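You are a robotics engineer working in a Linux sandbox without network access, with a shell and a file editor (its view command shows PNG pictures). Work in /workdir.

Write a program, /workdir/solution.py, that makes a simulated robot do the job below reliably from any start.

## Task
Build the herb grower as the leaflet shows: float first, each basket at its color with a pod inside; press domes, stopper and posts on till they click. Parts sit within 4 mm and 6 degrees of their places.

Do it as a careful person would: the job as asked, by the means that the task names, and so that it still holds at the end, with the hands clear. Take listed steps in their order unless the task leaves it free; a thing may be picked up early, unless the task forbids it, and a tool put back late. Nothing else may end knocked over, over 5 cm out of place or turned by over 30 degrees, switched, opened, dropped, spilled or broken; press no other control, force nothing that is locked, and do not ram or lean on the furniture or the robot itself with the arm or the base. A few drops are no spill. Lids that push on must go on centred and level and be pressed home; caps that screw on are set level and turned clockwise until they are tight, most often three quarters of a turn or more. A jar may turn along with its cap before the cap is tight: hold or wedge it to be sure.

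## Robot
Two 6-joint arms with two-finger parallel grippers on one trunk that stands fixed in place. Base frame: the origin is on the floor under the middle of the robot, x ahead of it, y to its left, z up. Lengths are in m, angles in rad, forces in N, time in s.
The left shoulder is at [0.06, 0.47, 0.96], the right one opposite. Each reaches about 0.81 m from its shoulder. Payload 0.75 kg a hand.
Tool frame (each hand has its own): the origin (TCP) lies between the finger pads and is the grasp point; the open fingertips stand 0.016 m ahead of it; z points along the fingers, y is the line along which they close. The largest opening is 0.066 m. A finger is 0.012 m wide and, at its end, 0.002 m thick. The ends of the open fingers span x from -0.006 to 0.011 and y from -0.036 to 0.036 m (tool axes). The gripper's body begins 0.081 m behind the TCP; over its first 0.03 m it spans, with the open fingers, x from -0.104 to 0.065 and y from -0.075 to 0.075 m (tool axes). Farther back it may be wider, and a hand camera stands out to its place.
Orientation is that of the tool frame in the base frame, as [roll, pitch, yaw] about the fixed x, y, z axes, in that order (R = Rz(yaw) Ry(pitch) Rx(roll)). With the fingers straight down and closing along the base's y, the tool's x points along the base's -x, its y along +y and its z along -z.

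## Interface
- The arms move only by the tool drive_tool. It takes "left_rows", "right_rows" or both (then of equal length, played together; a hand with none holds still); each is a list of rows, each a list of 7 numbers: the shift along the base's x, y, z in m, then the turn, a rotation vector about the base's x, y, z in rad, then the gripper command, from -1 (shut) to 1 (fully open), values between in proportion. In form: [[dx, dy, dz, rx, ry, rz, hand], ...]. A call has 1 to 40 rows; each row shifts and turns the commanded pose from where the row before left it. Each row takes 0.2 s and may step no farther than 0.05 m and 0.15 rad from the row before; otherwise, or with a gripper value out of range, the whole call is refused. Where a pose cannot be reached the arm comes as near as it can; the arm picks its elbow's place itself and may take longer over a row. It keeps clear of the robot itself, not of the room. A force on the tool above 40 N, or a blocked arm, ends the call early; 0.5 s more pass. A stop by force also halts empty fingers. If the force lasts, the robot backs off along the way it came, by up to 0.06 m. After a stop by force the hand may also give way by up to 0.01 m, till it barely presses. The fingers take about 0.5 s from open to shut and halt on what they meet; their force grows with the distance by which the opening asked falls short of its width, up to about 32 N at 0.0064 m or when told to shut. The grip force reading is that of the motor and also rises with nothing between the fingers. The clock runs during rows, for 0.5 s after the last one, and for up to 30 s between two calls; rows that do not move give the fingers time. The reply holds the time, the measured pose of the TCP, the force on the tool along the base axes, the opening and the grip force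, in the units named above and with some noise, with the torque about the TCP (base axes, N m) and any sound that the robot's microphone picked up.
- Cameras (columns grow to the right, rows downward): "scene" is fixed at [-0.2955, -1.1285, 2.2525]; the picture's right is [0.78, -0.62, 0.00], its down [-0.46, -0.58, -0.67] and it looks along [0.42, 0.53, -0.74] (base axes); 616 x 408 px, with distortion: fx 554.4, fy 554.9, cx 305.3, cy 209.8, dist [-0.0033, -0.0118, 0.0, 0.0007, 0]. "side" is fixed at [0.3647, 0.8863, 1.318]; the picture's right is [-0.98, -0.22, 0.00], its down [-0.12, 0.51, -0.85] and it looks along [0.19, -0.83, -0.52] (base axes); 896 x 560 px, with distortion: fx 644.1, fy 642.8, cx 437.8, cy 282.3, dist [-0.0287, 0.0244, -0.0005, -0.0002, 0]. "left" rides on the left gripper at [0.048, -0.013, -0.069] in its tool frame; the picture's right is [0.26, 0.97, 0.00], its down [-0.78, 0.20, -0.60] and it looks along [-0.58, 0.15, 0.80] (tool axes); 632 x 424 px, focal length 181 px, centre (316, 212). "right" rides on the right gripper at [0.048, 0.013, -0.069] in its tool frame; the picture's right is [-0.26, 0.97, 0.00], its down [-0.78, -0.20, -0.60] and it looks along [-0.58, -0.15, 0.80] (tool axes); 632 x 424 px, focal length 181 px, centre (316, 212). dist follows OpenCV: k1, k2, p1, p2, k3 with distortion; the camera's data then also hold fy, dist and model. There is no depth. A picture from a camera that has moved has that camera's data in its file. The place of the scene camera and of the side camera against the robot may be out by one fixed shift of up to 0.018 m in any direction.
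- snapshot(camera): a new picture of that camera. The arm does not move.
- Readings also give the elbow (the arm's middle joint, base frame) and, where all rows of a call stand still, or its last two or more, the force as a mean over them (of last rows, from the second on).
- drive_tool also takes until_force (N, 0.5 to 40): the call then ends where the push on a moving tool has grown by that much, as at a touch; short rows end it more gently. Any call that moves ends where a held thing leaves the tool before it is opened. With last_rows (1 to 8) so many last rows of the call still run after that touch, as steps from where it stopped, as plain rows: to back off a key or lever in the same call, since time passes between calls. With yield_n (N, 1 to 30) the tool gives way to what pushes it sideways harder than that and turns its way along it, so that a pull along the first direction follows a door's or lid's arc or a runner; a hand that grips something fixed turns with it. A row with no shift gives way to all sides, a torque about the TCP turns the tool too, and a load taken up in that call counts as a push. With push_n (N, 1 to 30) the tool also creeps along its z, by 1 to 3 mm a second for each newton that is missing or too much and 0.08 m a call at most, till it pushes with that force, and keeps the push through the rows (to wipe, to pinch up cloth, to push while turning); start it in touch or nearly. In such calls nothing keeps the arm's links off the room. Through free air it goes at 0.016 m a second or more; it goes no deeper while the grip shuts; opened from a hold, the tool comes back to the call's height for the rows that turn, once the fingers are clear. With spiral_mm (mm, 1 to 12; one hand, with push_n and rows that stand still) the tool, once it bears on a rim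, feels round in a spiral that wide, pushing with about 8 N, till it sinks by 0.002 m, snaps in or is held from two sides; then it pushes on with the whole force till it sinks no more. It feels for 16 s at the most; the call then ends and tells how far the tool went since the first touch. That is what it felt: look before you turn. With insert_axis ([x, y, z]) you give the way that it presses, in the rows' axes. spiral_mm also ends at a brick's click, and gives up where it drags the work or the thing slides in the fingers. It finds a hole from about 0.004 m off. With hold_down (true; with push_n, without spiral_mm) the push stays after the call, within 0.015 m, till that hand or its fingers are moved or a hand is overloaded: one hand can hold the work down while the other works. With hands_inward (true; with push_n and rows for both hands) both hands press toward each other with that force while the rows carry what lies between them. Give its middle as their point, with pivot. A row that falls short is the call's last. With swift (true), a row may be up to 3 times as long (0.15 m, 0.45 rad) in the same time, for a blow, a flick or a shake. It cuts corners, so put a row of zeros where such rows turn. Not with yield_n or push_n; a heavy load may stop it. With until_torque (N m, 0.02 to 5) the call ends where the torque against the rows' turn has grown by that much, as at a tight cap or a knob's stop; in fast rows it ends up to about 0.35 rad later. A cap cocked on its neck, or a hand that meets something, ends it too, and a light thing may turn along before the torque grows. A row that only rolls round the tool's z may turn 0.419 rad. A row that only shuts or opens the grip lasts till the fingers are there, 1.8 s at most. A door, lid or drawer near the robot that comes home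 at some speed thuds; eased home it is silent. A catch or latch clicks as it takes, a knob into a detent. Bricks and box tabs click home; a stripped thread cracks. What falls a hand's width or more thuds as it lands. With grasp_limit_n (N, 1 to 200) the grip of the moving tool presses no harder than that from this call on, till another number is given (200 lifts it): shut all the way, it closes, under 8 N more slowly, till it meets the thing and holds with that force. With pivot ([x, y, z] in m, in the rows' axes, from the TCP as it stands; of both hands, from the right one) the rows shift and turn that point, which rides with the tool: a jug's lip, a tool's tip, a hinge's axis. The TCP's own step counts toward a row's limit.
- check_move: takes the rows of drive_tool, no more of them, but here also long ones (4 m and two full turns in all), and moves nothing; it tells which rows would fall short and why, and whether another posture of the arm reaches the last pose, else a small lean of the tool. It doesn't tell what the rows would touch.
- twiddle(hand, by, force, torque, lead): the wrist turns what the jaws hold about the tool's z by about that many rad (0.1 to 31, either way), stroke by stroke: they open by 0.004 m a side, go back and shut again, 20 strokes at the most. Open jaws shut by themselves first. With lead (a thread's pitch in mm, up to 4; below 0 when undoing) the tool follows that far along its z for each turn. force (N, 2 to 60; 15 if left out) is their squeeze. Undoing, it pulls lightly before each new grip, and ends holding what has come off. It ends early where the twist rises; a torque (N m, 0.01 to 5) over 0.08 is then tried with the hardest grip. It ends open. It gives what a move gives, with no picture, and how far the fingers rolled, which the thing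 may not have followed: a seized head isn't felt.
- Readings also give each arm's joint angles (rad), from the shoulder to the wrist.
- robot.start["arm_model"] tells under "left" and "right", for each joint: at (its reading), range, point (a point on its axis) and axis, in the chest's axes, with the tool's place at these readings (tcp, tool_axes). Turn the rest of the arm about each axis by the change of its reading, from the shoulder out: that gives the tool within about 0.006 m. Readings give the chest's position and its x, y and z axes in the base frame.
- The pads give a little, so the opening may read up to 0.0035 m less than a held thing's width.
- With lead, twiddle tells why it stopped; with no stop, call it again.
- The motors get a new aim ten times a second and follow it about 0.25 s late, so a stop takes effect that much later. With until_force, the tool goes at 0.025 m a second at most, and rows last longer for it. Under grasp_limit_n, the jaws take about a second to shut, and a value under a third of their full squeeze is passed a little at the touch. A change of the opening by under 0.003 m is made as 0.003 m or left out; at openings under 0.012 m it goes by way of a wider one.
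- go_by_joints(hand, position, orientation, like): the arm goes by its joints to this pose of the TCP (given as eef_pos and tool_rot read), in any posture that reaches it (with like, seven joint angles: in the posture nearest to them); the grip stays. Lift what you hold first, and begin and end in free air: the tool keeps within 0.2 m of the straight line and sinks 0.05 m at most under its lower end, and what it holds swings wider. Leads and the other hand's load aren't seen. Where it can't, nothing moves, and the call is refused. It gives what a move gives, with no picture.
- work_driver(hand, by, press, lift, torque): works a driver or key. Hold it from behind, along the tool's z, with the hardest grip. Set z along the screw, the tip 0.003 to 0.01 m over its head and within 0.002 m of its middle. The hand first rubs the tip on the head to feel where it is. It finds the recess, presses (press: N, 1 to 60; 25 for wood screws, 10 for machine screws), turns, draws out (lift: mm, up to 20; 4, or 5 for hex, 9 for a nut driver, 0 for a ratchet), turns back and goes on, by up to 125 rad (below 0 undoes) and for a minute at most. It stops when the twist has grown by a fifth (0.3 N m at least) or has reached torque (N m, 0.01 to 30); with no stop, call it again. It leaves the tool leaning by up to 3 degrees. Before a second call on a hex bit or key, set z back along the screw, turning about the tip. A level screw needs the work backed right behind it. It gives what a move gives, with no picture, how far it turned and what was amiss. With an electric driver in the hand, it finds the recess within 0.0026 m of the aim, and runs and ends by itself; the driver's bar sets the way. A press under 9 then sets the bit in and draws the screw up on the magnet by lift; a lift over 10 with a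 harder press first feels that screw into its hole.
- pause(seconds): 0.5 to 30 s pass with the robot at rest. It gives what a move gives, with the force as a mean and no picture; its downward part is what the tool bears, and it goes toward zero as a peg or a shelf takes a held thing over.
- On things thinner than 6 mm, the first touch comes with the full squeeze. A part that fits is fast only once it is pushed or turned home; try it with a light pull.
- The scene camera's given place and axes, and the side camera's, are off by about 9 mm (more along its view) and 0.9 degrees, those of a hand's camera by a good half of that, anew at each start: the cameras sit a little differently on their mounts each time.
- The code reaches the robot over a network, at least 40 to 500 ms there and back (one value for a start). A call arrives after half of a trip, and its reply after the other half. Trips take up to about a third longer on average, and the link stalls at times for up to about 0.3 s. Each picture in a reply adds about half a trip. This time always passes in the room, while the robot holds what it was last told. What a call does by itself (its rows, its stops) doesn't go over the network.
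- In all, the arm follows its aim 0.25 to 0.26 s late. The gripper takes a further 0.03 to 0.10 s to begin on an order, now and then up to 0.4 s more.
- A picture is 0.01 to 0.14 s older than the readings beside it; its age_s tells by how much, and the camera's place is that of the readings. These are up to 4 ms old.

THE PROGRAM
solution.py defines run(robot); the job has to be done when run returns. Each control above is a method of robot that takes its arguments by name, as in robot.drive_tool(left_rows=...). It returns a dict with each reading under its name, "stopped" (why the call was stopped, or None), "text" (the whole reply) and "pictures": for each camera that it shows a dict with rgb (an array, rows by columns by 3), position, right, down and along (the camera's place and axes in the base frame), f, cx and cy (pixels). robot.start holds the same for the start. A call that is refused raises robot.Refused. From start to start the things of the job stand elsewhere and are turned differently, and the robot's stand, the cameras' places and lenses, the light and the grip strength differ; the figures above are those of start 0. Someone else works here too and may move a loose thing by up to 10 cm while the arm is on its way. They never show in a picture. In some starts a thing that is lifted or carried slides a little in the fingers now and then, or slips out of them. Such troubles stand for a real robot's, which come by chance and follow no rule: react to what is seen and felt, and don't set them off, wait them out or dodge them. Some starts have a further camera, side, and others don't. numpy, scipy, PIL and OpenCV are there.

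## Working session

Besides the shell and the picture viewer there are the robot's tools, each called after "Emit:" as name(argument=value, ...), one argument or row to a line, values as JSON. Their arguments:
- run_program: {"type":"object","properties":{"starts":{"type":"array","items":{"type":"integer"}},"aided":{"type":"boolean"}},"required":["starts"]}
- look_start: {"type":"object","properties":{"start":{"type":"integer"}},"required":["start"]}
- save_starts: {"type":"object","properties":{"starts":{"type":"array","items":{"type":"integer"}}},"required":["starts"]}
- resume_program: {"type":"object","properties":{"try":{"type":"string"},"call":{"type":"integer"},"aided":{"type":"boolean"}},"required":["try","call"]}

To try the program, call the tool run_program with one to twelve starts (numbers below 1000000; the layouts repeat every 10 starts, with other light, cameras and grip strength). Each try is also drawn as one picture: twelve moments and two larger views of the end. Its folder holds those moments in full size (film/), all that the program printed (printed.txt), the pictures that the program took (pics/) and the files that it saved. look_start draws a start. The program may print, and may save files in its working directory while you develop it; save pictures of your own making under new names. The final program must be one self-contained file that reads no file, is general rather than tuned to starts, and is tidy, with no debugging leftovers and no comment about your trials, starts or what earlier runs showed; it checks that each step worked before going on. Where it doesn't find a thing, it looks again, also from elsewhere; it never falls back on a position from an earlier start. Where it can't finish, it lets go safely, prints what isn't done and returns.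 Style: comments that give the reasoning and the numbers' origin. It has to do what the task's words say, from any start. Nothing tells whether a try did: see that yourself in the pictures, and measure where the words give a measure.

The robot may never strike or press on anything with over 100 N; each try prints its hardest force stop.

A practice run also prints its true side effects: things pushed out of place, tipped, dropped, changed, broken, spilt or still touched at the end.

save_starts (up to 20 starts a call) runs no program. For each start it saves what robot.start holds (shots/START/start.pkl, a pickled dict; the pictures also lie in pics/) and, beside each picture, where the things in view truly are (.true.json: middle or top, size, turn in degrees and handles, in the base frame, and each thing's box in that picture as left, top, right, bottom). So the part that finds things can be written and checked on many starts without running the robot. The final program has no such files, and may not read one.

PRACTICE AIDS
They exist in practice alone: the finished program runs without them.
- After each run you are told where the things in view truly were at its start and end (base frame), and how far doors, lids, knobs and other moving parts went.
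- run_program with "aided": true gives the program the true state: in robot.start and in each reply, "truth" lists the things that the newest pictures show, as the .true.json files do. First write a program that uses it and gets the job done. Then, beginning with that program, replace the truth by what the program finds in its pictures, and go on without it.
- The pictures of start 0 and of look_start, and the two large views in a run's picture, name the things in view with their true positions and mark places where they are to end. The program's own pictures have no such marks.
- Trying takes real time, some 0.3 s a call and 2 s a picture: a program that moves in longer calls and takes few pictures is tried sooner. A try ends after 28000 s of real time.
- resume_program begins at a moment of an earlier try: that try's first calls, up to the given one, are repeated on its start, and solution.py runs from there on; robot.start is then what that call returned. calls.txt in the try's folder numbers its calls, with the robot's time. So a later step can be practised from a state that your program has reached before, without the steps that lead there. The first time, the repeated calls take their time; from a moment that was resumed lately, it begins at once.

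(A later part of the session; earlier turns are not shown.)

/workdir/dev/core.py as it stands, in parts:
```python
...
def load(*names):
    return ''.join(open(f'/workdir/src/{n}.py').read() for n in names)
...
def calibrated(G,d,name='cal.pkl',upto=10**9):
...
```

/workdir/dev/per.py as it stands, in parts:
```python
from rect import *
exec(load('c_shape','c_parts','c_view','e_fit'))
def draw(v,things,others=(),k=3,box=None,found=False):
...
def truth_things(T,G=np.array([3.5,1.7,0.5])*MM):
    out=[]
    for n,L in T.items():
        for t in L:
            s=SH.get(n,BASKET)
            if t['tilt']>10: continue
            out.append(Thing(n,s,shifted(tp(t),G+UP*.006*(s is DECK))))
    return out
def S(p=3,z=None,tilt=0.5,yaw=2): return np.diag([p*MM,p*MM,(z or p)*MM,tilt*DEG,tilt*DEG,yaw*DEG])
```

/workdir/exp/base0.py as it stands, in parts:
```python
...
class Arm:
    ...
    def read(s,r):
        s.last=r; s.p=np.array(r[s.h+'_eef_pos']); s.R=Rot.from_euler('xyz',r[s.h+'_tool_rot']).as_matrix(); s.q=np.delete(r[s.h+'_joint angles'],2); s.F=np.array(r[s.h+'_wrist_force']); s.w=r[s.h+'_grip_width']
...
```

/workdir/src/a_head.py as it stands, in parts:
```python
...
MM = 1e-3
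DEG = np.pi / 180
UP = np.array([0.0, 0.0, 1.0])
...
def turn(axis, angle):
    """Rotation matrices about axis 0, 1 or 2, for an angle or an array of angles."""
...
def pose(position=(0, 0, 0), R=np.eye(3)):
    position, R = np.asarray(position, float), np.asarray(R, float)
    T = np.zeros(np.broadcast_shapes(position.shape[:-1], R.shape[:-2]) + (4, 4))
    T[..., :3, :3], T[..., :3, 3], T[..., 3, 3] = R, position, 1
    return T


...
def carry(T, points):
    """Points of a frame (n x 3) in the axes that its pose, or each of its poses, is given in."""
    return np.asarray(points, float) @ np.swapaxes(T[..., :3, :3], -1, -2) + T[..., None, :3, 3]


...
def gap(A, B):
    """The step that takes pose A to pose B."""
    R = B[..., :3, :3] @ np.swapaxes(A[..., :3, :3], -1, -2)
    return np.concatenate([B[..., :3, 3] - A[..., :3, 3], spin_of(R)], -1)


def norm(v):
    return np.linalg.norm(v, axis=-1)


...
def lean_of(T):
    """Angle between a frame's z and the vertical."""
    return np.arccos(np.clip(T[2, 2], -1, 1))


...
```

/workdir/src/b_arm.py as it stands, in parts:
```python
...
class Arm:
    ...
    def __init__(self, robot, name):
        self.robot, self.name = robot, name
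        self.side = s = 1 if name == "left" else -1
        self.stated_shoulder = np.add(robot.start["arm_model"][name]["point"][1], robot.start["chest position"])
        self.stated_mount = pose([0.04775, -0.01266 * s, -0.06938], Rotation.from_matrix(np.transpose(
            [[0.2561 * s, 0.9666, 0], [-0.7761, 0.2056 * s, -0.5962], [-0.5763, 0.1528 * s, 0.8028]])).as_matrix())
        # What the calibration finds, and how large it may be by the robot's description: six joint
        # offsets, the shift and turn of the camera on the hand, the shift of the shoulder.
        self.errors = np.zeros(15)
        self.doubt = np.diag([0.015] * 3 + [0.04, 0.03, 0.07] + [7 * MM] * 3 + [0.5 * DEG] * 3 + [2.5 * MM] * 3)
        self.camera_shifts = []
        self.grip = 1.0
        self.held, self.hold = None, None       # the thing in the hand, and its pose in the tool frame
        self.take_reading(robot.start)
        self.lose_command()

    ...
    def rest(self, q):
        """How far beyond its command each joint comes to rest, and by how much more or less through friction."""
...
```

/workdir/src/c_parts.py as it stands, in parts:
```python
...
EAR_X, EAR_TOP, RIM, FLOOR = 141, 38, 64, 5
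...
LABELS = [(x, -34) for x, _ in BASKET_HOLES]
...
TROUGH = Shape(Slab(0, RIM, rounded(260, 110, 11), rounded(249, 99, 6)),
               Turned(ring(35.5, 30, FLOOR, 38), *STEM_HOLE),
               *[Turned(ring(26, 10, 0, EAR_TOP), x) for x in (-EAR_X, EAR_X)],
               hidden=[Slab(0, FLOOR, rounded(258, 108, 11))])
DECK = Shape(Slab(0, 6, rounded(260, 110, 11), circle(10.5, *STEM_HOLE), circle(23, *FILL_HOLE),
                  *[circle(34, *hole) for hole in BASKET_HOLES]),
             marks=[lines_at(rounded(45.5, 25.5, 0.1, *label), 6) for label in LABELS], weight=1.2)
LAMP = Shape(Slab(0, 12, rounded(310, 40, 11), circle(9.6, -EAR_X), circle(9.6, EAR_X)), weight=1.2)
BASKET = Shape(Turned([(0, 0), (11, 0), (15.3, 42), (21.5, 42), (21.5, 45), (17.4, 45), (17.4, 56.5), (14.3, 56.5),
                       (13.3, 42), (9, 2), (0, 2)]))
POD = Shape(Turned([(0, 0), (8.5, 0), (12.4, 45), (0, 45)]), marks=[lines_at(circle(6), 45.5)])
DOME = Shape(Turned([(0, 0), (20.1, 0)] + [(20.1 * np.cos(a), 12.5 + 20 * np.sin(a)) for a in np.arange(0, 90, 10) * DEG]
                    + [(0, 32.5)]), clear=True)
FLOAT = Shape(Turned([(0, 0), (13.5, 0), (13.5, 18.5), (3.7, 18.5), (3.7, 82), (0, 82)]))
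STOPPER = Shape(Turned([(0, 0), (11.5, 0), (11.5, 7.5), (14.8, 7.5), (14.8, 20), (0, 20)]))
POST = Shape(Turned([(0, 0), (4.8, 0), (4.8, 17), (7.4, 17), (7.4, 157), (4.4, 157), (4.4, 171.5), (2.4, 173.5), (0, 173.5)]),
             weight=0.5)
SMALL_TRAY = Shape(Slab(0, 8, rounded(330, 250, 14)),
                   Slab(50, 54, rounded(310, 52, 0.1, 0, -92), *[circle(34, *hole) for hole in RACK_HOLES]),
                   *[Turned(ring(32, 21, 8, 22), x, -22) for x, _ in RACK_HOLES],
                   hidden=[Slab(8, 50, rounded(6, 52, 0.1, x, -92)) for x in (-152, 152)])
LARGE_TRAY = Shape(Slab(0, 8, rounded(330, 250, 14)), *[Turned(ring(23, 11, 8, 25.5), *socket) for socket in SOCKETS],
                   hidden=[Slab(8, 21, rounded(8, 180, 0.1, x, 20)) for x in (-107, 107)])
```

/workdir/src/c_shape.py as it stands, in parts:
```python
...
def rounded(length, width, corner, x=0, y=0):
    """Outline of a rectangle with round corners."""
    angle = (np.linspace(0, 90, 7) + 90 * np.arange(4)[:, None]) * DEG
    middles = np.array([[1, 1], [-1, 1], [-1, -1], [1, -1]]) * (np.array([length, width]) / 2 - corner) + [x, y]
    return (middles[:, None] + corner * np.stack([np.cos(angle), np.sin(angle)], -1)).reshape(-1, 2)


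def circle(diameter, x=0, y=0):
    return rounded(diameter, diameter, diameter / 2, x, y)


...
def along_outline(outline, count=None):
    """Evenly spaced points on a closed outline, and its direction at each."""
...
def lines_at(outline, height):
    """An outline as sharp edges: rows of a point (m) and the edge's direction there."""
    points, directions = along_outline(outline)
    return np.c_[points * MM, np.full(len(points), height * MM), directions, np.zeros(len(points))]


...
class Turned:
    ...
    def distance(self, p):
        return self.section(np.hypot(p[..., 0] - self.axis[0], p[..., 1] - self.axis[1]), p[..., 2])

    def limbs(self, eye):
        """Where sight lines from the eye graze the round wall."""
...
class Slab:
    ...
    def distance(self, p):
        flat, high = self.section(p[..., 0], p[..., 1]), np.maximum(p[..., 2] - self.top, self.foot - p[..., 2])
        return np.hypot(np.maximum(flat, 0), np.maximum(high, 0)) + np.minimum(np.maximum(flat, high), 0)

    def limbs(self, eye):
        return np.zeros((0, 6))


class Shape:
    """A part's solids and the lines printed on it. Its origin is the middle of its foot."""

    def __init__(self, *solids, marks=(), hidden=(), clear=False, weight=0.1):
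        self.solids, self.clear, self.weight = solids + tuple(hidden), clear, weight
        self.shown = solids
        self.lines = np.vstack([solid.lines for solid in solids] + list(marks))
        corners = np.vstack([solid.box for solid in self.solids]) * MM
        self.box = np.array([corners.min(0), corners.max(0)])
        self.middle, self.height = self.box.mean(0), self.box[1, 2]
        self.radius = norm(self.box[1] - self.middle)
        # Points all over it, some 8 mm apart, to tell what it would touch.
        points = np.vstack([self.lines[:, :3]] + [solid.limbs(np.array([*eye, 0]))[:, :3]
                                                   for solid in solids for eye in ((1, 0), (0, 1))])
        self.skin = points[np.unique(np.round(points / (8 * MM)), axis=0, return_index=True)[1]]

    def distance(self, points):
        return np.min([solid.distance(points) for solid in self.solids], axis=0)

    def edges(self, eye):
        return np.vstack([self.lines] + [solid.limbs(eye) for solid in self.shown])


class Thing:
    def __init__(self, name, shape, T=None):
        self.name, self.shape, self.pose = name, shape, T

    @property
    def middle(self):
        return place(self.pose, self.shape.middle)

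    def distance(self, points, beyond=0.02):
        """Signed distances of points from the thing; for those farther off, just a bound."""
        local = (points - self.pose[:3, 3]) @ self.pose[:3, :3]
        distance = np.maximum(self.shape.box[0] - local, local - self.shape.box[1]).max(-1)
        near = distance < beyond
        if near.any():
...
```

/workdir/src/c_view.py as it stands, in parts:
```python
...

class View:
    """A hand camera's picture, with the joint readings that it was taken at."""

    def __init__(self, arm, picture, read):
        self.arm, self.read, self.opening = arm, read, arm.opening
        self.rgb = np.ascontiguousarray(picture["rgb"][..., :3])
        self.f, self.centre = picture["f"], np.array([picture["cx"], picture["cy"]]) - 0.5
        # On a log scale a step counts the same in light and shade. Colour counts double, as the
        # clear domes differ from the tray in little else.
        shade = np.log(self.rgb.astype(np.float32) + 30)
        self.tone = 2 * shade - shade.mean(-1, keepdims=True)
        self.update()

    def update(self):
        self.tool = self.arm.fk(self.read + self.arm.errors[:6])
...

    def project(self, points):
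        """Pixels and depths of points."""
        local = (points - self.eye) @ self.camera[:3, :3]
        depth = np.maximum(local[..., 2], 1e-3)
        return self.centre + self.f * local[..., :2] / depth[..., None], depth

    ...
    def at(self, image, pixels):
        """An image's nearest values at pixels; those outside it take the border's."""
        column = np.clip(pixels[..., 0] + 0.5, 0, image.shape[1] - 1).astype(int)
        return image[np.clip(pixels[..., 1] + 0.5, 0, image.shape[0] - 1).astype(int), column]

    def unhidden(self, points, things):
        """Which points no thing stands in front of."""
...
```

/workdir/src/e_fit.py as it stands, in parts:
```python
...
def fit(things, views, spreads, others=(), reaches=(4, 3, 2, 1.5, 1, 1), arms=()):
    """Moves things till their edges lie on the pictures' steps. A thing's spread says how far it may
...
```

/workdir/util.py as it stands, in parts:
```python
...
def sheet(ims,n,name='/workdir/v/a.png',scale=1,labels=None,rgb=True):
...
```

View /workdir/v/a.png

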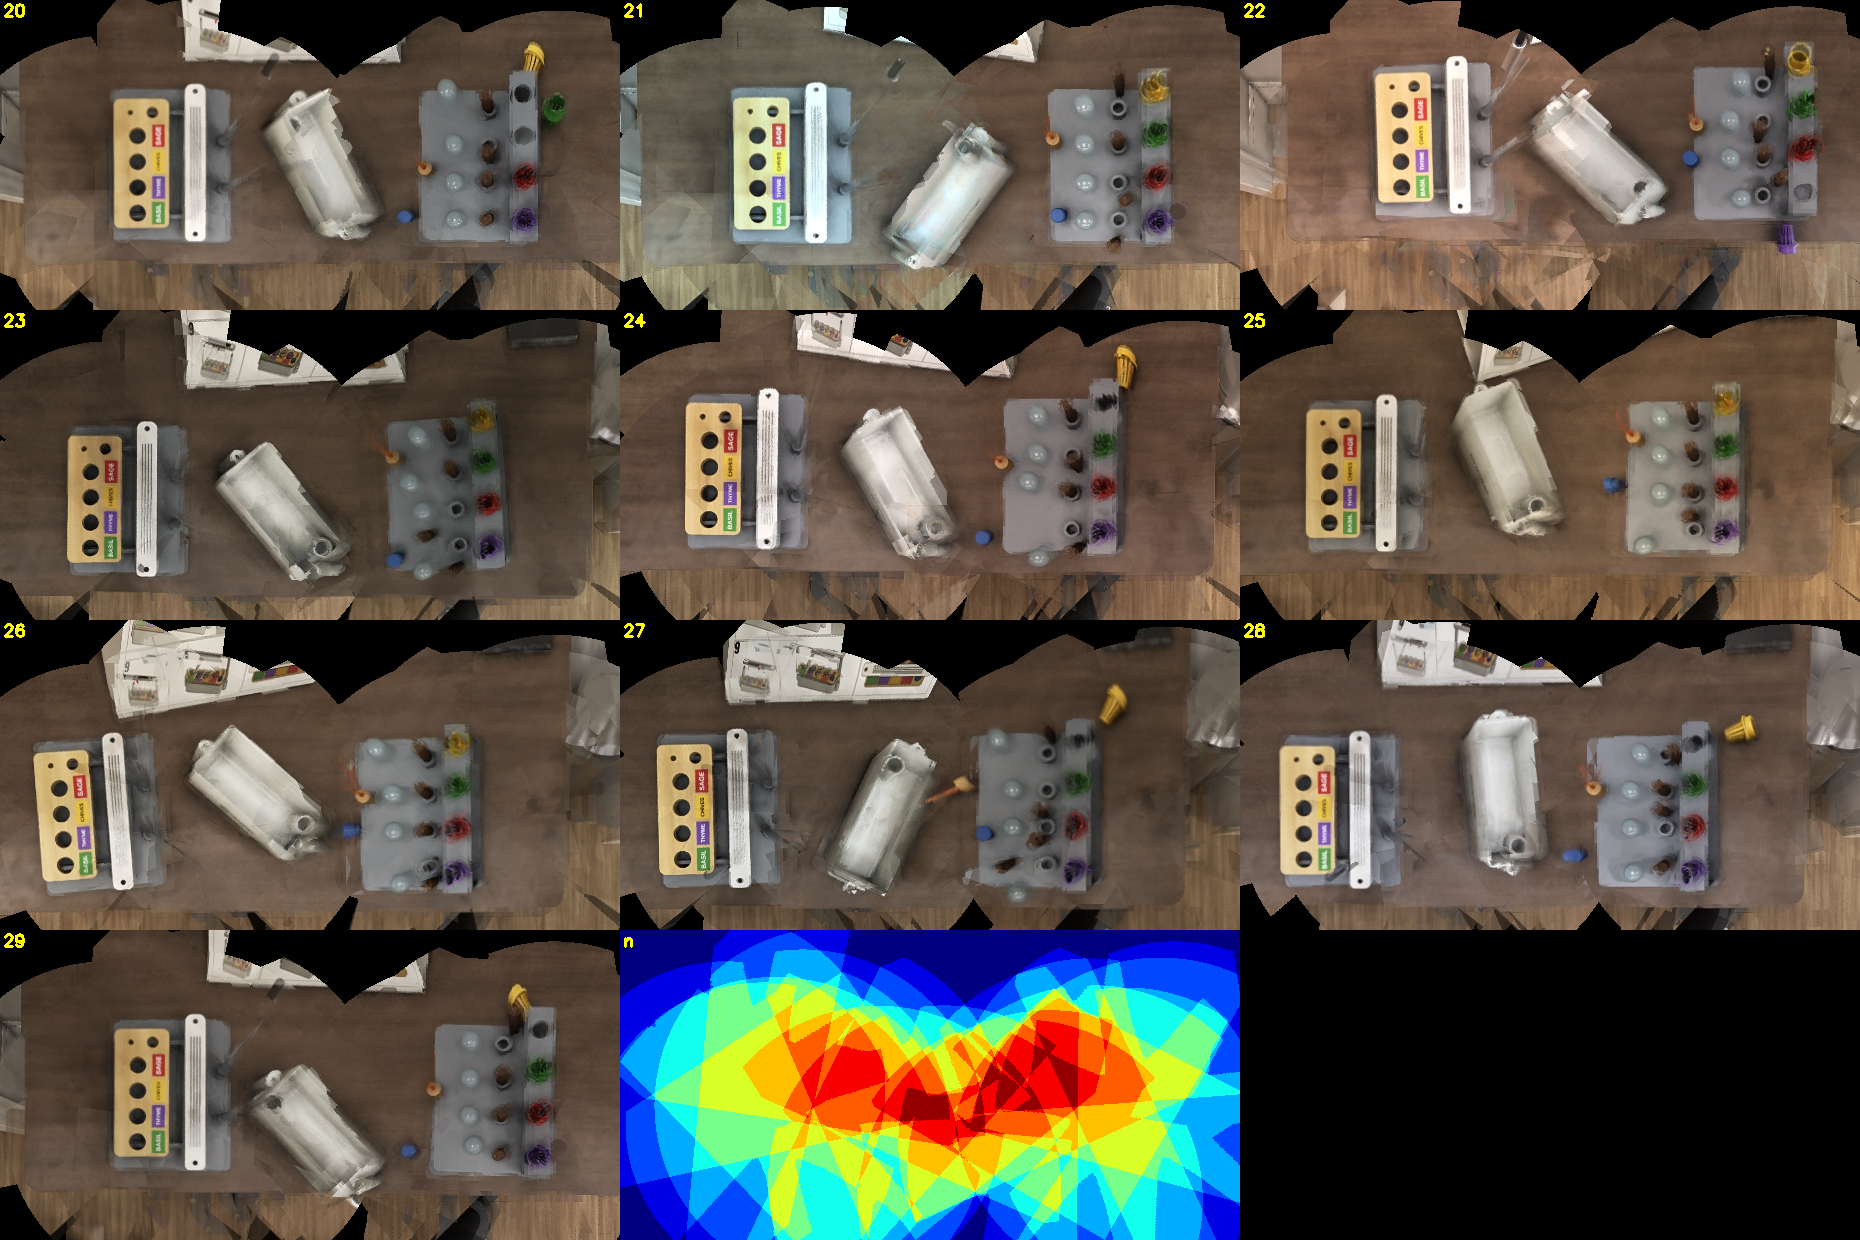

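```bash
cd /workdir/dev; cat > m2.py <<'E'
from per import *
ims=[];lab=[]
for s in range(20,30):
    arms,V,T=calibrated(globals(),f'007_start{s}','cal.pkl',44)
    X,Y=np.meshgrid(np.arange(.3,.8,.003),np.arange(-.3,.2,.003),indexing='ij'); P=np.stack([X,Y,0*X+.755],-1); sc=0;n=0
    for v in V:
        uv,d=v.project(P); c=v.at(v.rgb,uv).astype(float)+5; ok=v.at(v.clear,uv); sc=sc+ok*((c[...,2]>1.7*c[...,0])&(c[...,1]>1.15*c[...,0])); n=n+ok
    p=P.reshape(-1,3)[cv2.blur(sc/(n+2.),(5,5)).argmax()]; print(s,p)
    L=sorted([v for v in V if v.at(v.clear,v.project(p+np.array([[0,0,0],[.02,0,0],[-.02,0,0],[0,.02,0],[0,-.02,0]]))[0]).all()],key=lambda v:v.project(p)[1])[:4]
    for v in L:
        uv,d=v.project(p); r=int(181*.035/d); ims.append(cv2.resize(cv2.getRectSubPix(v.rgb,(2*r,2*r),tuple(map(float,uv))),(180,180),interpolation=cv2.INTER_CUBIC)); lab.append(s)
sheet([(255*(i/255.)**.7).astype(np.uint8) for i in ims],8,labels=lab)
E
python m2.py
```

```text
20 [ 0.468 -0.093  0.755]
21 [ 0.468 -0.153  0.755]
22 [ 0.588 -0.18   0.755]
23 [ 0.402 -0.069  0.755]
24 [ 0.447 -0.006  0.755]
25 [ 0.555 -0.012  0.755]
26 [0.483 0.024 0.755]
27 [ 0.474 -0.003  0.755]
28 [0.432 0.057 0.755]
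29 [ 0.462 -0.093  0.755]
```

View /workdir/v/a.png

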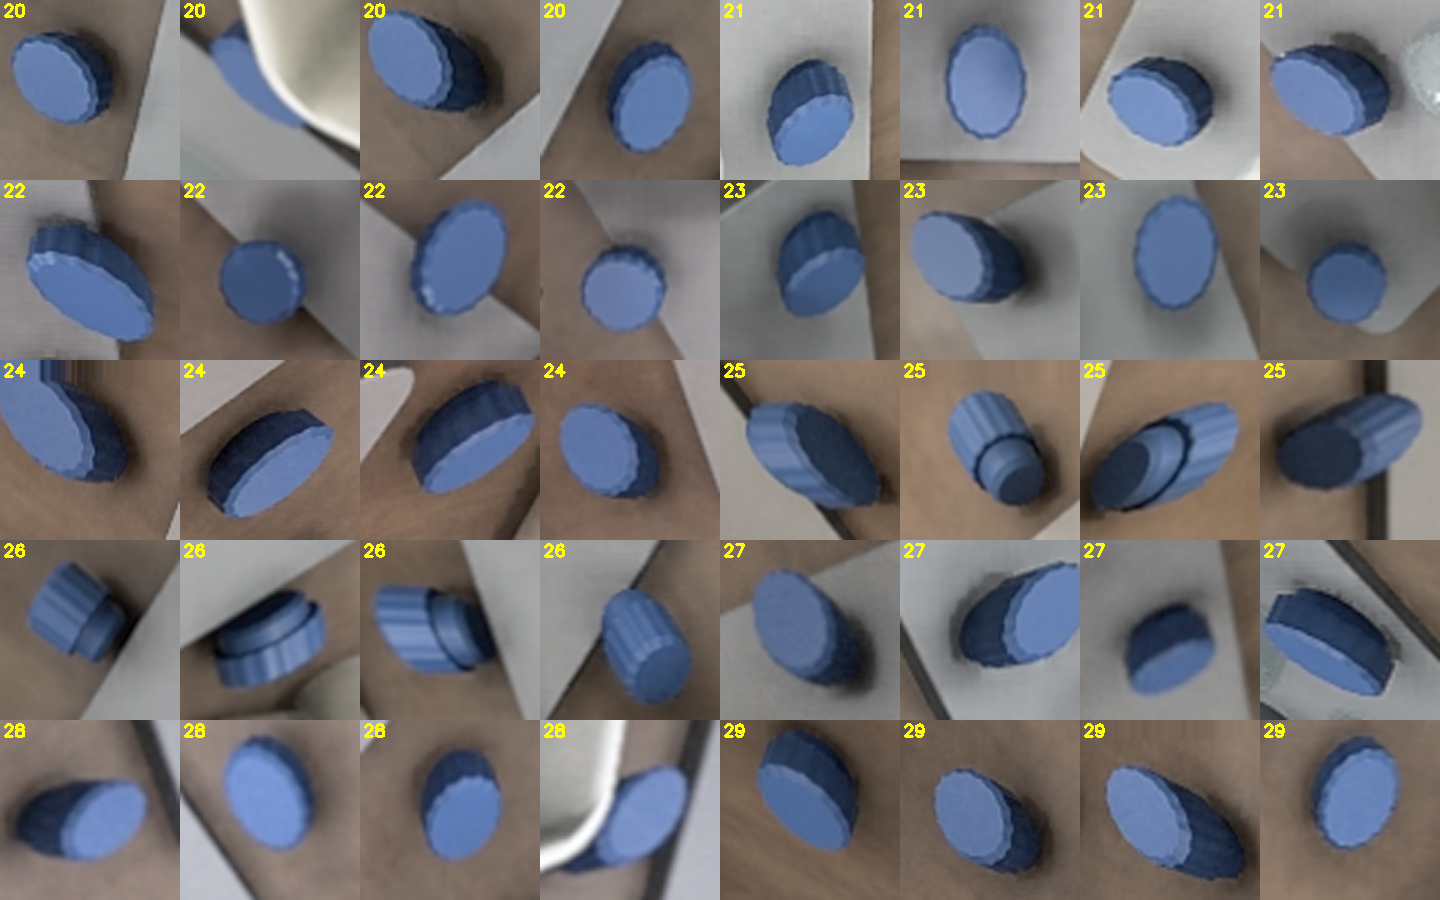

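```bash
cd /workdir/dev; cat > c1.py <<'E'
from per import *
np.set_printoptions(precision=2,suppress=True,linewidth=200)
D={}
for s in range(20,30):
    arms,V,T=calibrated(globals(),f'007_start{s}','cal.pkl',44)
    th=truth_things(T); by={t.name:t for t in th}
    fit(th,V[::2],[S(4,2,.3,1)]*len(th),reaches=(4,2,1.5))
    pickle.dump([(t.name,t.pose) for t in th],open(rd(f'007_start{s}')+'/fitted.pkl','wb'))
    P={}
    def add(n,T,pts): P.setdefault(n,[]).append(carry(T,np.array(pts)*MM))
    a=np.arange(0,360,30)*DEG
    def rg(r,z): return np.c_[r*np.cos(a),r*np.sin(a),0*a+z]
    for t in th:
        if t.shape is TROUGH: add('rim',t.pose,np.c_[along_outline(rounded(254.5,104.5,9))[0],np.full(len(along_outline(rounded(254.5,104.5,9))[0]),64)]); add('trough',t.pose,[(x,y,z) for x in range(-100,80,30) for y in(-30,0,30) for z in(20,50)]); add('table',t.pose,[(x,y,0) for x in range(-100,100,30) for y in(-100,100)])
        if t.shape is DECK:
            add('deck',t.pose,[(x,40,6) for x in range(-120,120,10)])
            for n,(x,y) in zip(('g','p','y','r'),LABELS): add('label '+n,t.pose,[(x+u,y+v,6) for u in(-15,0,15) for v in(-9,9)])
            add('trayL',t.pose,[(x,-165,-14) for x in range(-150,150,30)])
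        if t.shape is LAMP: add('lamp',t.pose,[(x,y,12) for x in range(-130,130,20) for y in(-15,15)])
        if t.shape is BASKET: add(t.name.split()[0],t.pose,np.vstack([rg(16,56),rg(19,45),rg(16,50)]))
        if t.shape is POD: add('pod',t.pose,np.vstack([rg(8,45),rg(7,35)])); add('seed',t.pose,[(0,0,45.5)])
        if t.shape is DOME: add('dome',t.pose,np.vstack([rg(10,20),rg(14,10)])); add('trayR',t.pose,[(0,32,0),(38,0,0),(-38,0,0)])
        if t.shape is FLOAT: add('cork',t.pose,rg(10,18)); add('stem',t.pose,[(0,0,z) for z in range(40,80,5)])
    for v in V:
        sh=np.log(v.rgb+8.)
        for n,p in P.items():
            p=np.vstack(p); uv,d=v.project(p); ok=(v.at(v.clear,uv)>0)&(norm(p-v.eye)<.42)
            if ok.sum()>=1+2*(n!='seed'): D.setdefault((s,v.arm.name),{}).setdefault(n,[]).append(v.at(sh,uv[ok]))
    for ar in arms:
        W=[]
        for v in V[:20]:
            if v.arm is ar:
                c=v.rgb[v.clear>0][::7].astype(float); W.append(c)
        W=np.vstack(W); b=W.min(1); D[s,ar.name]['white']=[np.log(np.median(W[b>np.percentile(b,97)],0)+8)[None]]
pickle.dump(D,open('/tmp/col.pkl','wb'))
E
time python c1.py; cat > c2.py <<'E'
import pickle,numpy as np
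np.set_printoptions(precision=2,suppress=True,linewidth=200)
D=pickle.load(open('/tmp/col.pkl','rb'))
def f(s): return np.stack([s[...,0]-s[...,1],s[...,2]-s[...,1],s.mean(-1)],-1)
for k in D: print(k,'white',f(D[k]['white'][0][0]),'rim',f(np.median(np.vstack(D[k]['rim']),0)),'per view sd',np.std([f(np.median(x,0)) for x in D[k]['table']],0))
for n in sorted({n for k in D for n in D[k]}):
    M=[];A=[]
    for k in D:
        if n in D[k] and len(D[k][n])>3: x=f(np.vstack(D[k][n])-D[k]['white'][0]); M.append(np.median(x,0)); A.append(x)
    if M: A=np.vstack(A); print(n.ljust(8),np.median(M,0),'between',np.std(M,0),'p15',np.percentile(A,15,0),'p85',np.percentile(A,85,0))
E
python c2.py
```

```text
(20, 'left') white [ 0.03 -0.04  5.45] rim [ 0.02 -0.04  5.45] per view sd [0.05 0.04 0.26]
(20, 'right') white [ 0.01 -0.04  5.39] rim [ 0.   -0.02  5.43] per view sd [0.02 0.01 0.06]
(21, 'left') white [-0.04  0.    5.56] rim [-0.1   0.    5.54] per view sd [0.07 0.06 0.3 ]
(21, 'right') white [ 0.03 -0.03  5.48] rim [ 0.02 -0.03  5.54] per view sd [0.05 0.04 0.24]
(22, 'left') white [ 0.   -0.03  5.56] rim [ 0.   -0.03  5.56] per view sd [0.09 0.05 0.31]
(22, 'right') white [ 0.03 -0.03  5.38] rim [ 0.02 -0.02  5.41] per view sd [0.05 0.03 0.14]
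(23, 'left') white [ 0.02 -0.04  5.43] rim [ 0.01 -0.04  5.38] per view sd [0.04 0.04 0.29]
(23, 'right') white [ 0.02 -0.06  5.27] rim [ 0.01 -0.06  5.17] per view sd [0.01 0.01 0.07]
(24, 'left') white [ 0.   -0.02  5.57] rim [ 0.03 -0.03  5.36] per view sd [0.07 0.05 0.34]
(24, 'right') white [ 0.08 -0.06  5.34] rim [ 0.08 -0.06  5.31] per view sd [0.06 0.03 0.15]
(25, 'left') white [ 0.05 -0.08  5.38] rim [ 0.04 -0.07  5.39] per view sd [0.06 0.06 0.28]
(25, 'right') white [ 0.06 -0.09  5.49] rim [ 0.05 -0.1   5.42] per view sd [0.01 0.   0.08]
(26, 'left') white [ 0.03 -0.04  5.46] rim [ 0.07 -0.12  4.63] per view sd [0.03 0.03 0.13]
(26, 'right') white [ 0.01 -0.03  5.38] rim [ 0.03 -0.1   4.98] per view sd [0.   0.01 0.07]
(27, 'left') white [ 0.   -0.03  5.47] rim [ 0.   -0.03  5.43] per view sd [0.04 0.04 0.28]
(27, 'right') white [ 0.05 -0.07  5.26] rim [ 0.03 -0.05  5.36] per view sd [0.06 0.04 0.29]
(28, 'left') white [0.01 0.   5.5 ] rim [ 0.  -0.   5.5] per view sd [0.04 0.04 0.21]
(28, 'right') white [ 0.02 -0.02  5.42] rim [ 0.01 -0.01  5.48] per view sd [0.01 0.03 0.06]
(29, 'left') white [ 0.03 -0.04  5.41] rim [ 0.02 -0.04  5.41] per view sd [0.05 0.04 0.27]
(29, 'right') white [ 0.02 -0.04  5.37] rim [ 0.02 -0.04  5.43] per view sd [0.01 0.01 0.03]
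cork     [ 0.25 -0.37 -0.65] between [0.02 0.02 0.1 ] p15 [ 0.2  -0.46 -1.06] p85 [ 0.39 -0.28 -0.45]
deck     [ 0.14 -0.34 -0.31] between [0.04 0.03 0.06] p15 [ 0.09 -0.38 -0.47] p85 [ 0.18 -0.26 -0.2 ]
dome     [-0.08  0.04 -0.47] between [0.01 0.01 0.07] p15 [-0.11  0.01 -0.61] p85 [-0.06  0.06 -0.3 ]
green    [-0.49 -0.64 -1.35] between [0.06 0.09 0.14] p15 [-0.67 -0.9  -2.27] p85 [-0.26 -0.31 -0.77]
label g  [-0.48 -0.67 -0.84] between [0.05 0.03 0.12] p15 [-0.55 -0.74 -1.09] p85 [-0.32 -0.56 -0.67]
label p  [ 0.34  0.66 -0.71] between [0.04 0.04 0.11] p15 [ 0.27  0.56 -0.9 ] p85 [ 0.39  0.73 -0.51]
label r  [ 1.1  -0.1  -1.06] between [0.08 0.05 0.11] p15 [ 0.83 -0.26 -1.27] p85 [ 1.21 -0.04 -0.85]
label y  [ 0.14 -0.86 -0.42] between [0.04 0.05 0.07] p15 [ 0.1  -0.97 -0.59] p85 [ 0.21 -0.73 -0.32]
lamp     [ 0.   -0.   -0.04] between [0.01 0.   0.04] p15 [-0.01 -0.02 -0.25] p85 [0.03 0.01 0.02]
pod      [ 0.27 -0.21 -1.26] between [0.03 0.01 0.06] p15 [ 0.2  -0.28 -1.75] p85 [ 0.32 -0.16 -1.04]
purple   [ 0.28  0.63 -1.08] between [0.03 0.04 0.14] p15 [ 0.16  0.4  -2.14] p85 [ 0.46  0.88 -0.56]
red      [ 1.   -0.01 -1.29] between [0.1  0.02 0.12] p15 [ 0.58 -0.09 -2.35] p85 [ 1.39  0.04 -0.76]
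rim      [-0.01  0.   -0.  ] between [0.02 0.02 0.21] p15 [-0.02 -0.04 -0.41] p85 [0.03 0.01 0.07]
seed     [ 0.09 -0.26 -0.23] between [0.08 0.03 0.47] p15 [ 0.07 -0.35 -1.28] p85 [ 0.26 -0.19 -0.1 ]
stem     [ 0.68 -0.65 -1.06] between [0.16 0.17 0.09] p15 [ 0.34 -0.7  -1.25] p85 [ 0.71 -0.23 -0.89]
table    [ 0.16 -0.14 -1.01] between [0.03 0.02 0.12] p15 [ 0.07 -0.17 -1.19] p85 [ 0.19 -0.07 -0.72]
trayL    [-0.02  0.04 -0.73] between [0.04 0.02 0.08] p15 [-0.04  0.01 -1.23] p85 [ 0.02  0.06 -0.49]
trayR    [-0.02  0.05 -0.58] between [0.01 0.02 0.06] p15 [-0.05  0.01 -0.8 ] p85 [ 0.    0.06 -0.43]
trough   [-0.01 -0.02 -0.18] between [0.03 0.02 0.06] p15 [-0.02 -0.05 -0.46] p85 [ 0.02  0.   -0.03]
yellow   [ 0.23 -0.87 -0.86] between [0.04 0.15 0.1 ] p15 [ 0.1  -1.21 -1.68] p85 [ 0.33 -0.26 -0.43]
real	0m22.696s
user	0m37.302s
sys	0m0.354s
```

```bash
cd /workdir; python - <<'E'
import re
s=open('src/c_shape.py').read()
s=s.replace('''    """A part's solids and the lines printed on it. Its origin is the middle of its foot."""

    def __init__(self, *solids, marks=(), hidden=(), clear=False, weight=0.1):
        self.solids, self.clear, self.weight = solids + tuple(hidden), clear, weight
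        self.shown = solids
''','''    """A part's solids and the lines printed on it. Its origin is the middle of its foot. rests lists
    the ways it may be found: by how many degrees it leans, and how high its support usually is."""

    def __init__(self, *solids, marks=(), hidden=(), clear=False, weight=0.1, rests=((0, 0),)):
        self.solids, self.clear, self.weight = solids + tuple(hidden), clear, weight
        self.shown, self.rests = solids, [(lean * DEG, height * MM) for lean, height in rests]
        self.round = len(solids) == 1 and isinstance(solids[0], Turned)
''')
s=s.replace('''    def edges(self, eye):
        return np.vstack([self.lines] + [solid.limbs(eye) for solid in self.shown])


class Thing:
    def __init__(self, name, shape, T=None):
        self.name, self.shape, self.pose = name, shape, T
''','''    def edges(self, eye):
        return np.vstack([self.lines] + [solid.limbs(eye) for solid in self.shown])

    def resting(self, spot, lean=0.0, yaw=0.0):
        """Its pose with its middle over a spot of a level surface, leaning toward the yaw."""
        R = turn(2, yaw) @ turn(1, lean)
        lowest = (self.lines[:, :3] @ turn(1, lean)[2]).min()
        return pose(spot - R @ self.middle * [1, 1, 0] - lowest * UP, R)


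class Thing:
    def __init__(self, name, shape, paints=(), T=None):
        self.name, self.shape, self.paints, self.pose = name, shape, paints, T

    def at(self, T):
        return Thing(self.name, self.shape, self.paints, T)
''')
open('src/c_shape.py','w').write(s)
s=open('src/c_parts.py').read()
s=s.replace("for label in LABELS], weight=1.2)","for label in LABELS], weight=1.2,\n             rests=[(0, 22)])")
s=s.replace("circle(9.6, EAR_X)), weight=1.2)","circle(9.6, EAR_X)), weight=1.2, rests=[(0, 22)])")
s=s.replace("(13.3, 42), (9, 2), (0, 2)]))","(13.3, 42), (9, 2), (0, 2)]), rests=[(0, 8), (76, 2), (180, 2)])")
s=s.replace("marks=[lines_at(circle(6), 45.5)])","marks=[lines_at(circle(6), 45.5)],\n            rests=[(0, 6), (85, 4), (180, 4)])")
s=s.replace("[(0, 32.5)]), clear=True)","[(0, 32.5)]), clear=True, rests=[(0, 6), (180, 4)])")
s=s.replace("(3.7, 82), (0, 82)]))","(3.7, 82), (0, 82)]), rests=[(0, 6), (90, 2)])")
s=s.replace("(14.8, 20), (0, 20)]))","(14.8, 20), (0, 20)]),\n                rests=[(0, 4), (90, 2), (180, 4)])")
s=s.replace("weight=0.5)","weight=0.5, rests=[(0, 6), (90, 2)])")
open('src/c_parts.py','w').write(s)
s=open('src/c_view.py').read()
s=s.replace('''

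class View:''','''
# Colours as measured in pictures, against the camera's white: the logarithms of red/green, of
# blue/green and of the brightness, then how far each varies with the shading.
PAINTS = {"white": (0.0, -0.01, -0.15, 0.035, 0.035, 0.2), "grey": (-0.015, 0.045, -0.72, 0.03, 0.03, 0.3),
          "clear": (-0.09, 0.04, -0.5, 0.03, 0.03, 0.2), "table": (0.155, -0.135, -1.0, 0.045, 0.045, 0.25),
          "peat": (0.28, -0.22, -1.4, 0.05, 0.05, 0.35), "bamboo": (0.14, -0.34, -0.31, 0.05, 0.07, 0.15),
          "cork": (0.27, -0.38, -0.7, 0.06, 0.07, 0.3), "orange": (0.68, -0.65, -1.06, 0.15, 0.15, 0.3),
          "green": (-0.48, -0.62, -1.4, 0.18, 0.25, 0.6), "purple": (0.3, 0.65, -1.25, 0.13, 0.22, 0.6),
          "yellow": (0.22, -0.9, -0.9, 0.11, 0.25, 0.55), "red": (1.0, -0.03, -1.45, 0.33, 0.12, 0.6),
          "blue": (-0.42, 0.45, -1.15, 0.12, 0.12, 0.55), "other": (0.0, 0.0, -1.5, 0.6, 0.6, 1.2)}


def hue_of(rgb):
    shade = np.log(np.asarray(rgb, np.float32) + 8)
    return shade @ np.float32([[1, 0, 1 / 3], [-1, -1, 1 / 3], [0, 1, 1 / 3]])


class View:''')
s=s.replace('''    def project(self, points):''','''    def shows(self, paints, pixels):
        """Whether each pixel's likeliest paint is one of these."""
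        if self.labelled is not self.arm.white:
            hue = hue_of(cv2.GaussianBlur(self.rgb, (3, 3), 0)) - self.arm.white
            costs = [cv2.transform(np.square(hue - np.float32(p[:3])), 0.5 / np.square([p[3:]])) + np.float32(np.log(p[3:]).sum())
                     for p in PAINTS.values()]
            self.labels, self.labelled = np.argmin(costs, 0).astype(np.uint8), self.arm.white
        return np.isin(list(PAINTS), paints)[self.at(self.labels, pixels)]

    def project(self, points):''')
s=s.replace('''        self.update()

    def update''','''        self.labels = self.labelled = None
        self.update()

    def update''')
open('src/c_view.py','w').write(s)
s=open('src/b_arm.py').read()
s=s.replace("        self.camera_shifts = []\n","        self.camera_shifts = []\n        self.white = None                       # what its camera makes of white\n")
open('src/b_arm.py','w').write(s)
s=open('dev/per.py').read()
s=s.replace("exec(load('c_shape','c_parts','c_view','e_fit'))","exec(load('c_shape','c_parts','c_view','e_fit','e_find'))").replace("Thing(n,s,shifted","Thing(n,s,(),shifted")
open('dev/per.py','w').write(s)
E
cat > src/e_find.py <<'E'


# ---------------------------------------------------------------- finding things

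CELL = 3 * MM


def brightest(views):
    """The hue of the brightest 3 % of the pixels, which show the white trough, lamp or leaflet."""
    colours = np.vstack([view.rgb[view.clear > 0][::7] for view in views])
    return hue_of(np.median(colours[colours.min(1) >= np.percentile(colours.min(1), 97)], 0))


def votes(views, paints, points):
    """For each point, the share of the pictures that show one of the paints there; near ones count more."""
    agree, total = 0, 0.3
    for view in views:
        pixels, depth = view.project(points)
        weight = view.at(view.clear, pixels) * (depth > 0.03) * 0.3 / np.maximum(norm(points - view.eye), 0.2)
        agree, total = agree + weight * view.shows(paints, pixels), total + weight
    return agree / total


def grid(low, high, z, cell=CELL):
    x, y = np.meshgrid(np.arange(low[0], high[0], cell), np.arange(low[1], high[1], cell), indexing="ij")
    return np.stack([x, y, 0 * x + z], -1)


def stencil(thing, z):
    """A level cut through a thing: above 0 within its outline, below 0 in a band around it."""
    half = CELL * np.ceil(thing.shape.radius / CELL + 5)
    solid = thing.distance(grid((-half, -half), (half + CELL / 2,) * 2, z)) < 1 * MM
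    inside = np.zeros(solid.shape, np.uint8)
    cv2.drawContours(inside, cv2.findContours(np.uint8(solid), cv2.RETR_EXTERNAL, cv2.CHAIN_APPROX_NONE)[0], -1, 1, -1)
    away = cv2.distanceTransform(1 - inside, cv2.DIST_L2, 5)
    band = (away > 1) & (away < 5.5)
    return np.float32(inside / max(inside.sum(), 1) - band / max(band.sum(), 1))


def guesses(thing, views, table, low, high, places):
    """Poses at which the thing's outline holds much of its paint and little lies around it."""
    shape, ways, scores = thing.shape, [], []
    for lean, support in shape.rests:
        model = thing.at(shape.resting((table + support) * UP, lean))
        top = carry(model.pose, shape.skin)[:, 2].max()
        heights = table + support + (top - table - support) * np.array([0.3, 0.6, 0.88]) if shape.round else [top - 2 * MM]
        layers = [(np.float32(votes(views, thing.paints, grid(low, high, z))), stencil(model, z)) for z in heights]
        for yaw in np.arange(0, 360, 4 if not shape.round else 15 if np.sin(lean) > 0.1 else 360):
            score = 0
            for share, cut in layers:
                turned = cv2.warpAffine(cut, cv2.getRotationMatrix2D((len(cut) // 2,) * 2, float(yaw), 1), cut.shape)
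                score = score + cv2.filter2D(share, -1, turned, borderType=cv2.BORDER_CONSTANT) / len(layers)
            ways.append((support, lean, yaw * DEG))
            scores.append(score)
    scores, spots, found = np.array(scores), grid(low, high, table), []
    best = scores.max(0)
    for _ in range(places):
        near = norm(spots - spots[np.unravel_index(best.argmax(), best.shape)]) < 0.6 * min(shape.radius, 0.05)
        if best.max() < 0.05:
            break
        best[near] = 0
        here, taken = scores[:, near], []
        # Paint tells poorly which end is which, so several ways of lying there are kept.
        for k in np.argsort(-here.max(1)):
            support, lean, yaw = ways[k]
            T = shape.resting(spots[near][here[k].argmax()] + support * UP, lean, yaw)
            if here[k].max() > 0.55 * here.max() and all(norm(gap(T, other)[3:]) > 50 * DEG for other in taken):
                taken.append(T)
        found += taken[:6]
    return found


def spread(thing, shift, height, lean, yaw):
    """How far a thing may be off (mm and degrees), turning about its middle."""
    S = np.diag([shift * MM, shift * MM, height * MM, lean * DEG, lean * DEG, yaw * DEG])
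    S[:3, 3:] = np.cross(S[3:, 3:].T, thing.pose[:3, 3] - thing.middle).T
    return S


def likeness(thing, views, others):
    """The share of the thing's surface that shows its paint, where it can be seen."""
    points = carry(thing.pose, 0.85 * (thing.shape.skin - thing.shape.middle) + thing.shape.middle)
    points = points[::len(points) // 60 + 1]
    agree, total = 0, 5
    for view in views:
        pixels, depth = view.project(points)
        seen = (view.at(view.clear, pixels) > 0) & (depth > 0.03)
        seen[seen] = view.unhidden(points[seen], others)
        agree, total = agree + view.shows(thing.paints, pixels[seen]).sum(), total + seen.sum()
    return agree / total


def ranked(thing, poses, views, others):
    """The thing fitted from each of the poses, as (score, edges, paint, thing), the best first."""
    trials = []
    for T in poses:
        trial = thing.at(T)
        lying = trial.shape.round and 0.5 < lean_of(T) < 2.6
        loose = spread(trial, 6, 6, 5, 12) if lying else spread(trial, 6, 6, 3 if trial.shape.round else 0.5, 3)
        near = sorted(views, key=lambda view: norm(view.eye - trial.middle))[:12]
        edges, paint = fit([trial], near, [loose], others, reaches=(4, 3, 2, 1.5, 1))[0], likeness(trial, near, others)
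        trials.append((edges * (paint + 0.2), edges, paint, trial))
    return sorted(trials, key=lambda trial: -trial[0])
E
cat > dev/d1.py <<'E'
from per import *
np.set_printoptions(precision=1,suppress=True,linewidth=200)
K=[('trough',TROUGH,['white'],1),('deck',DECK,['bamboo'],1),('lamp',LAMP,['white'],1),('large',LARGE_TRAY,['grey','clear','bamboo','white'],1),('small',SMALL_TRAY,['grey','clear'],1)]+[(c,BASKET,[c],1) for c in('green','purple','yellow','red')]+[('float',FLOAT,['cork','orange'],1),('stopper',STOPPER,['blue'],1),('pod',POD,['peat'],4),('dome',DOME,['clear'],4),('post',POST,['grey'],2)]
only=os.environ.get('ONLY','').split()
for s in sys.argv[1:]:
    arms,V,T=calibrated(globals(),f'007_start{s}','cal20.pkl',20)
    for a in arms: a.white=brightest([v for v in V if v.arm is a])
    known=[]
    for n,sh,p,c in K:
        t0=time.time(); t=Thing(n,sh,p); G=guesses(t,V,.74,(.3,-.6),(.88,.76),c+2); t1=time.time(); R=ranked(t,G,V,known); got=[]; rest=[]
        for r in R:
            if len(got)<c and all(norm(r[3].middle-g[3].middle)>.02 for g in got): got.append(r)
            else: rest.append(r)
        tr=[np.array(x['centre']) for k in T for x in T[k] if n in k]
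        f=lambda r:f'{r[1]:.2f}/{r[2]:.2f} l{lean_of(r[3].pose)/DEG:.0f}'+(f' d{min(norm((r[3].middle-x)[:2]) for x in tr)*1000:.0f}' if tr else f' {r[3].middle*1000}')
        if not only or n in only: print(s,n.ljust(7),len(G),f'{t1-t0:.1f}+{time.time()-t1:.1f}s',' | '.join(f(r) for r in got),'  <<  ',' | '.join(f(r) for r in rest[:2]))
        known+=[r[3] for r in got]
    pickle.dump([(t.name,t.pose) for t in known],open(rd(f'007_start{s}')+'/found.pkl','wb'))
E
cd dev; python d1.py 20 27
```

```text
20 trough  8 1.0+2.2s 0.74/0.84 l0 d4   <<   0.73/0.85 l1 d4 | 0.65/0.84 l1 d5
20 deck    6 0.5+1.0s 0.92/0.54 l0 d4   <<   0.92/0.54 l0 d4 | 0.67/0.54 l1 d4
20 lamp    6 0.4+0.5s 0.89/0.89 l1 d4   <<   0.89/0.89 l1 d4 | 0.89/0.89 l1 d4
20 large   7 0.5+1.4s 0.41/0.54 l0 [ 623.1 -198.3  753.2]   <<   0.35/0.59 l1 [ 620.8 -195.5  753.5] | 0.32/0.51 l0 [ 337.6 -277.5  754.6]
20 small   6 0.5+4.2s 0.37/0.81 l0 [ 591.1 -213.6  766.2]   <<   0.30/0.90 l0 [ 577.6 -241.2  767.3] | 0.33/0.79 l0 [ 567.8 -198.5  766.2]
20 green   18 1.1+2.0s 0.83/0.95 l2 d6   <<   0.83/0.96 l1 d6 | 0.59/0.83 l77 d19
20 purple  17 1.1+2.3s 0.77/0.86 l0 d6   <<   0.71/0.83 l0 d7 | 0.55/0.66 l74 d4
20 yellow  18 1.1+2.0s 0.83/0.87 l77 d9   <<   0.77/0.87 l71 d34 | 0.78/0.83 l74 d38
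20 red     18 1.0+2.6s 0.85/0.91 l1 d7   <<   0.83/0.90 l0 d6 | 0.65/0.63 l178 d15
20 float   13 0.8+1.9s 0.89/0.76 l0 d7   <<   0.89/0.76 l0 d6 | 0.87/0.76 l0 d6
20 stopper 18 0.9+2.3s 0.91/0.92 l2 [467.7 -82.8 750.2]   <<   0.91/0.92 l2 [467.7 -82.9 750.3] | 0.90/0.92 l2 [467.8 -82.9 750.2]
20 pod     35 1.1+3.9s 0.91/0.77 l0 d7 | 0.87/0.71 l1 d6 | 0.86/0.71 l4 d6 | 0.88/0.63 l3 d6   <<   0.92/0.76 l0 d7 | 0.87/0.69 l4 d7
20 dome    12 0.6+0.9s 0.74/0.91 l1 d6 | 0.67/0.98 l3 d6 | 0.66/0.97 l1 d9 | 0.61/0.97 l1 d6   <<   0.69/0.91 l2 d5 | 0.65/0.96 l1 d8
20 post    8 0.8+0.9s 0.50/0.89 l92 [ 661.9 -114.8  744.6] | 0.54/0.75 l92 [730.9 420.8 746.6]   <<   0.52/0.75 l89 [731.1 421.4 746.4] | 0.42/0.92 l88 [ 658.6 -114.6  744.5]
27 trough  6 0.9+1.5s 0.80/0.77 l0 d2   <<   0.78/0.77 l0 d2 | 0.70/0.77 l0 d3
27 deck    6 0.4+0.4s 0.97/0.52 l0 d2   <<   0.97/0.52 l0 d2 | 0.58/0.49 l4 d6
27 lamp    6 0.4+0.3s 0.94/0.92 l1 d2   <<   0.94/0.92 l1 d2 | 0.93/0.92 l1 d2
27 large   7 0.5+1.3s 0.40/0.62 l0 [864.9 237.4 753.2]   <<   0.39/0.53 l0 [852.7 222.2 752. ] | 0.34/0.45 l0 [836.1 249.  753.4]
27 small   3 0.5+1.6s 0.39/0.73 l1 [520.  524.7 767. ]   <<   0.22/0.37 l1 [522.6 342.1 767.9] | 0.21/0.36 l0 [519.6 342.1 767.4]
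27 green   10 1.1+0.8s 0.58/0.86 l2 d5   <<   0.57/0.82 l1 d7 | 0.54/0.61 l75 d774
27 purple  14 1.0+1.1s 0.56/0.73 l1 d3   <<   0.51/0.67 l81 d763 | 0.51/0.67 l81 d763
27 yellow  18 1.1+1.7s 0.70/0.94 l71 d4   <<   0.67/0.94 l70 d4 | 0.44/0.94 l77 d28
27 red     14 1.1+1.5s 0.58/0.86 l1 d3   <<   0.57/0.54 l80 d770 | 0.57/0.54 l80 d770
27 float   10 0.8+0.8s 0.72/0.72 l88 d2   <<   0.52/0.65 l87 d28 | 0.50/0.48 l93 d38
27 stopper 18 0.9+1.3s 0.87/0.94 l3 [474.6  -6.4 761.2]   <<   0.87/0.94 l2 [474.7  -6.3 761.1] | 0.57/0.94 l84 [474.4  -4.3 763.8]
27 pod     27 1.0+1.4s 0.81/0.66 l1 d3 | 0.80/0.61 l1 d3 | 0.76/0.55 l1 d3 | 0.82/0.47 l2 d3   <<   0.75/0.67 l1 d4 | 0.48/0.54 l177 d6
27 dome    12 0.5+0.6s 0.54/0.95 l2 d3 | 0.61/0.77 l3 d3 | 0.45/0.98 l6 d4 | 0.44/0.97 l3 d3   <<   0.51/0.96 l4 d3 | 0.43/0.98 l3 d4
27 post    8 0.8+0.7s 0.57/0.79 l89 [678.  579.3 749.1] | 0.37/0.88 l92 [506.  527.1 752.3]   <<   0.55/0.78 l92 [676.6 578.3 750.8] | 0.35/0.90 l91 [365.2 578.2 745.3]
```

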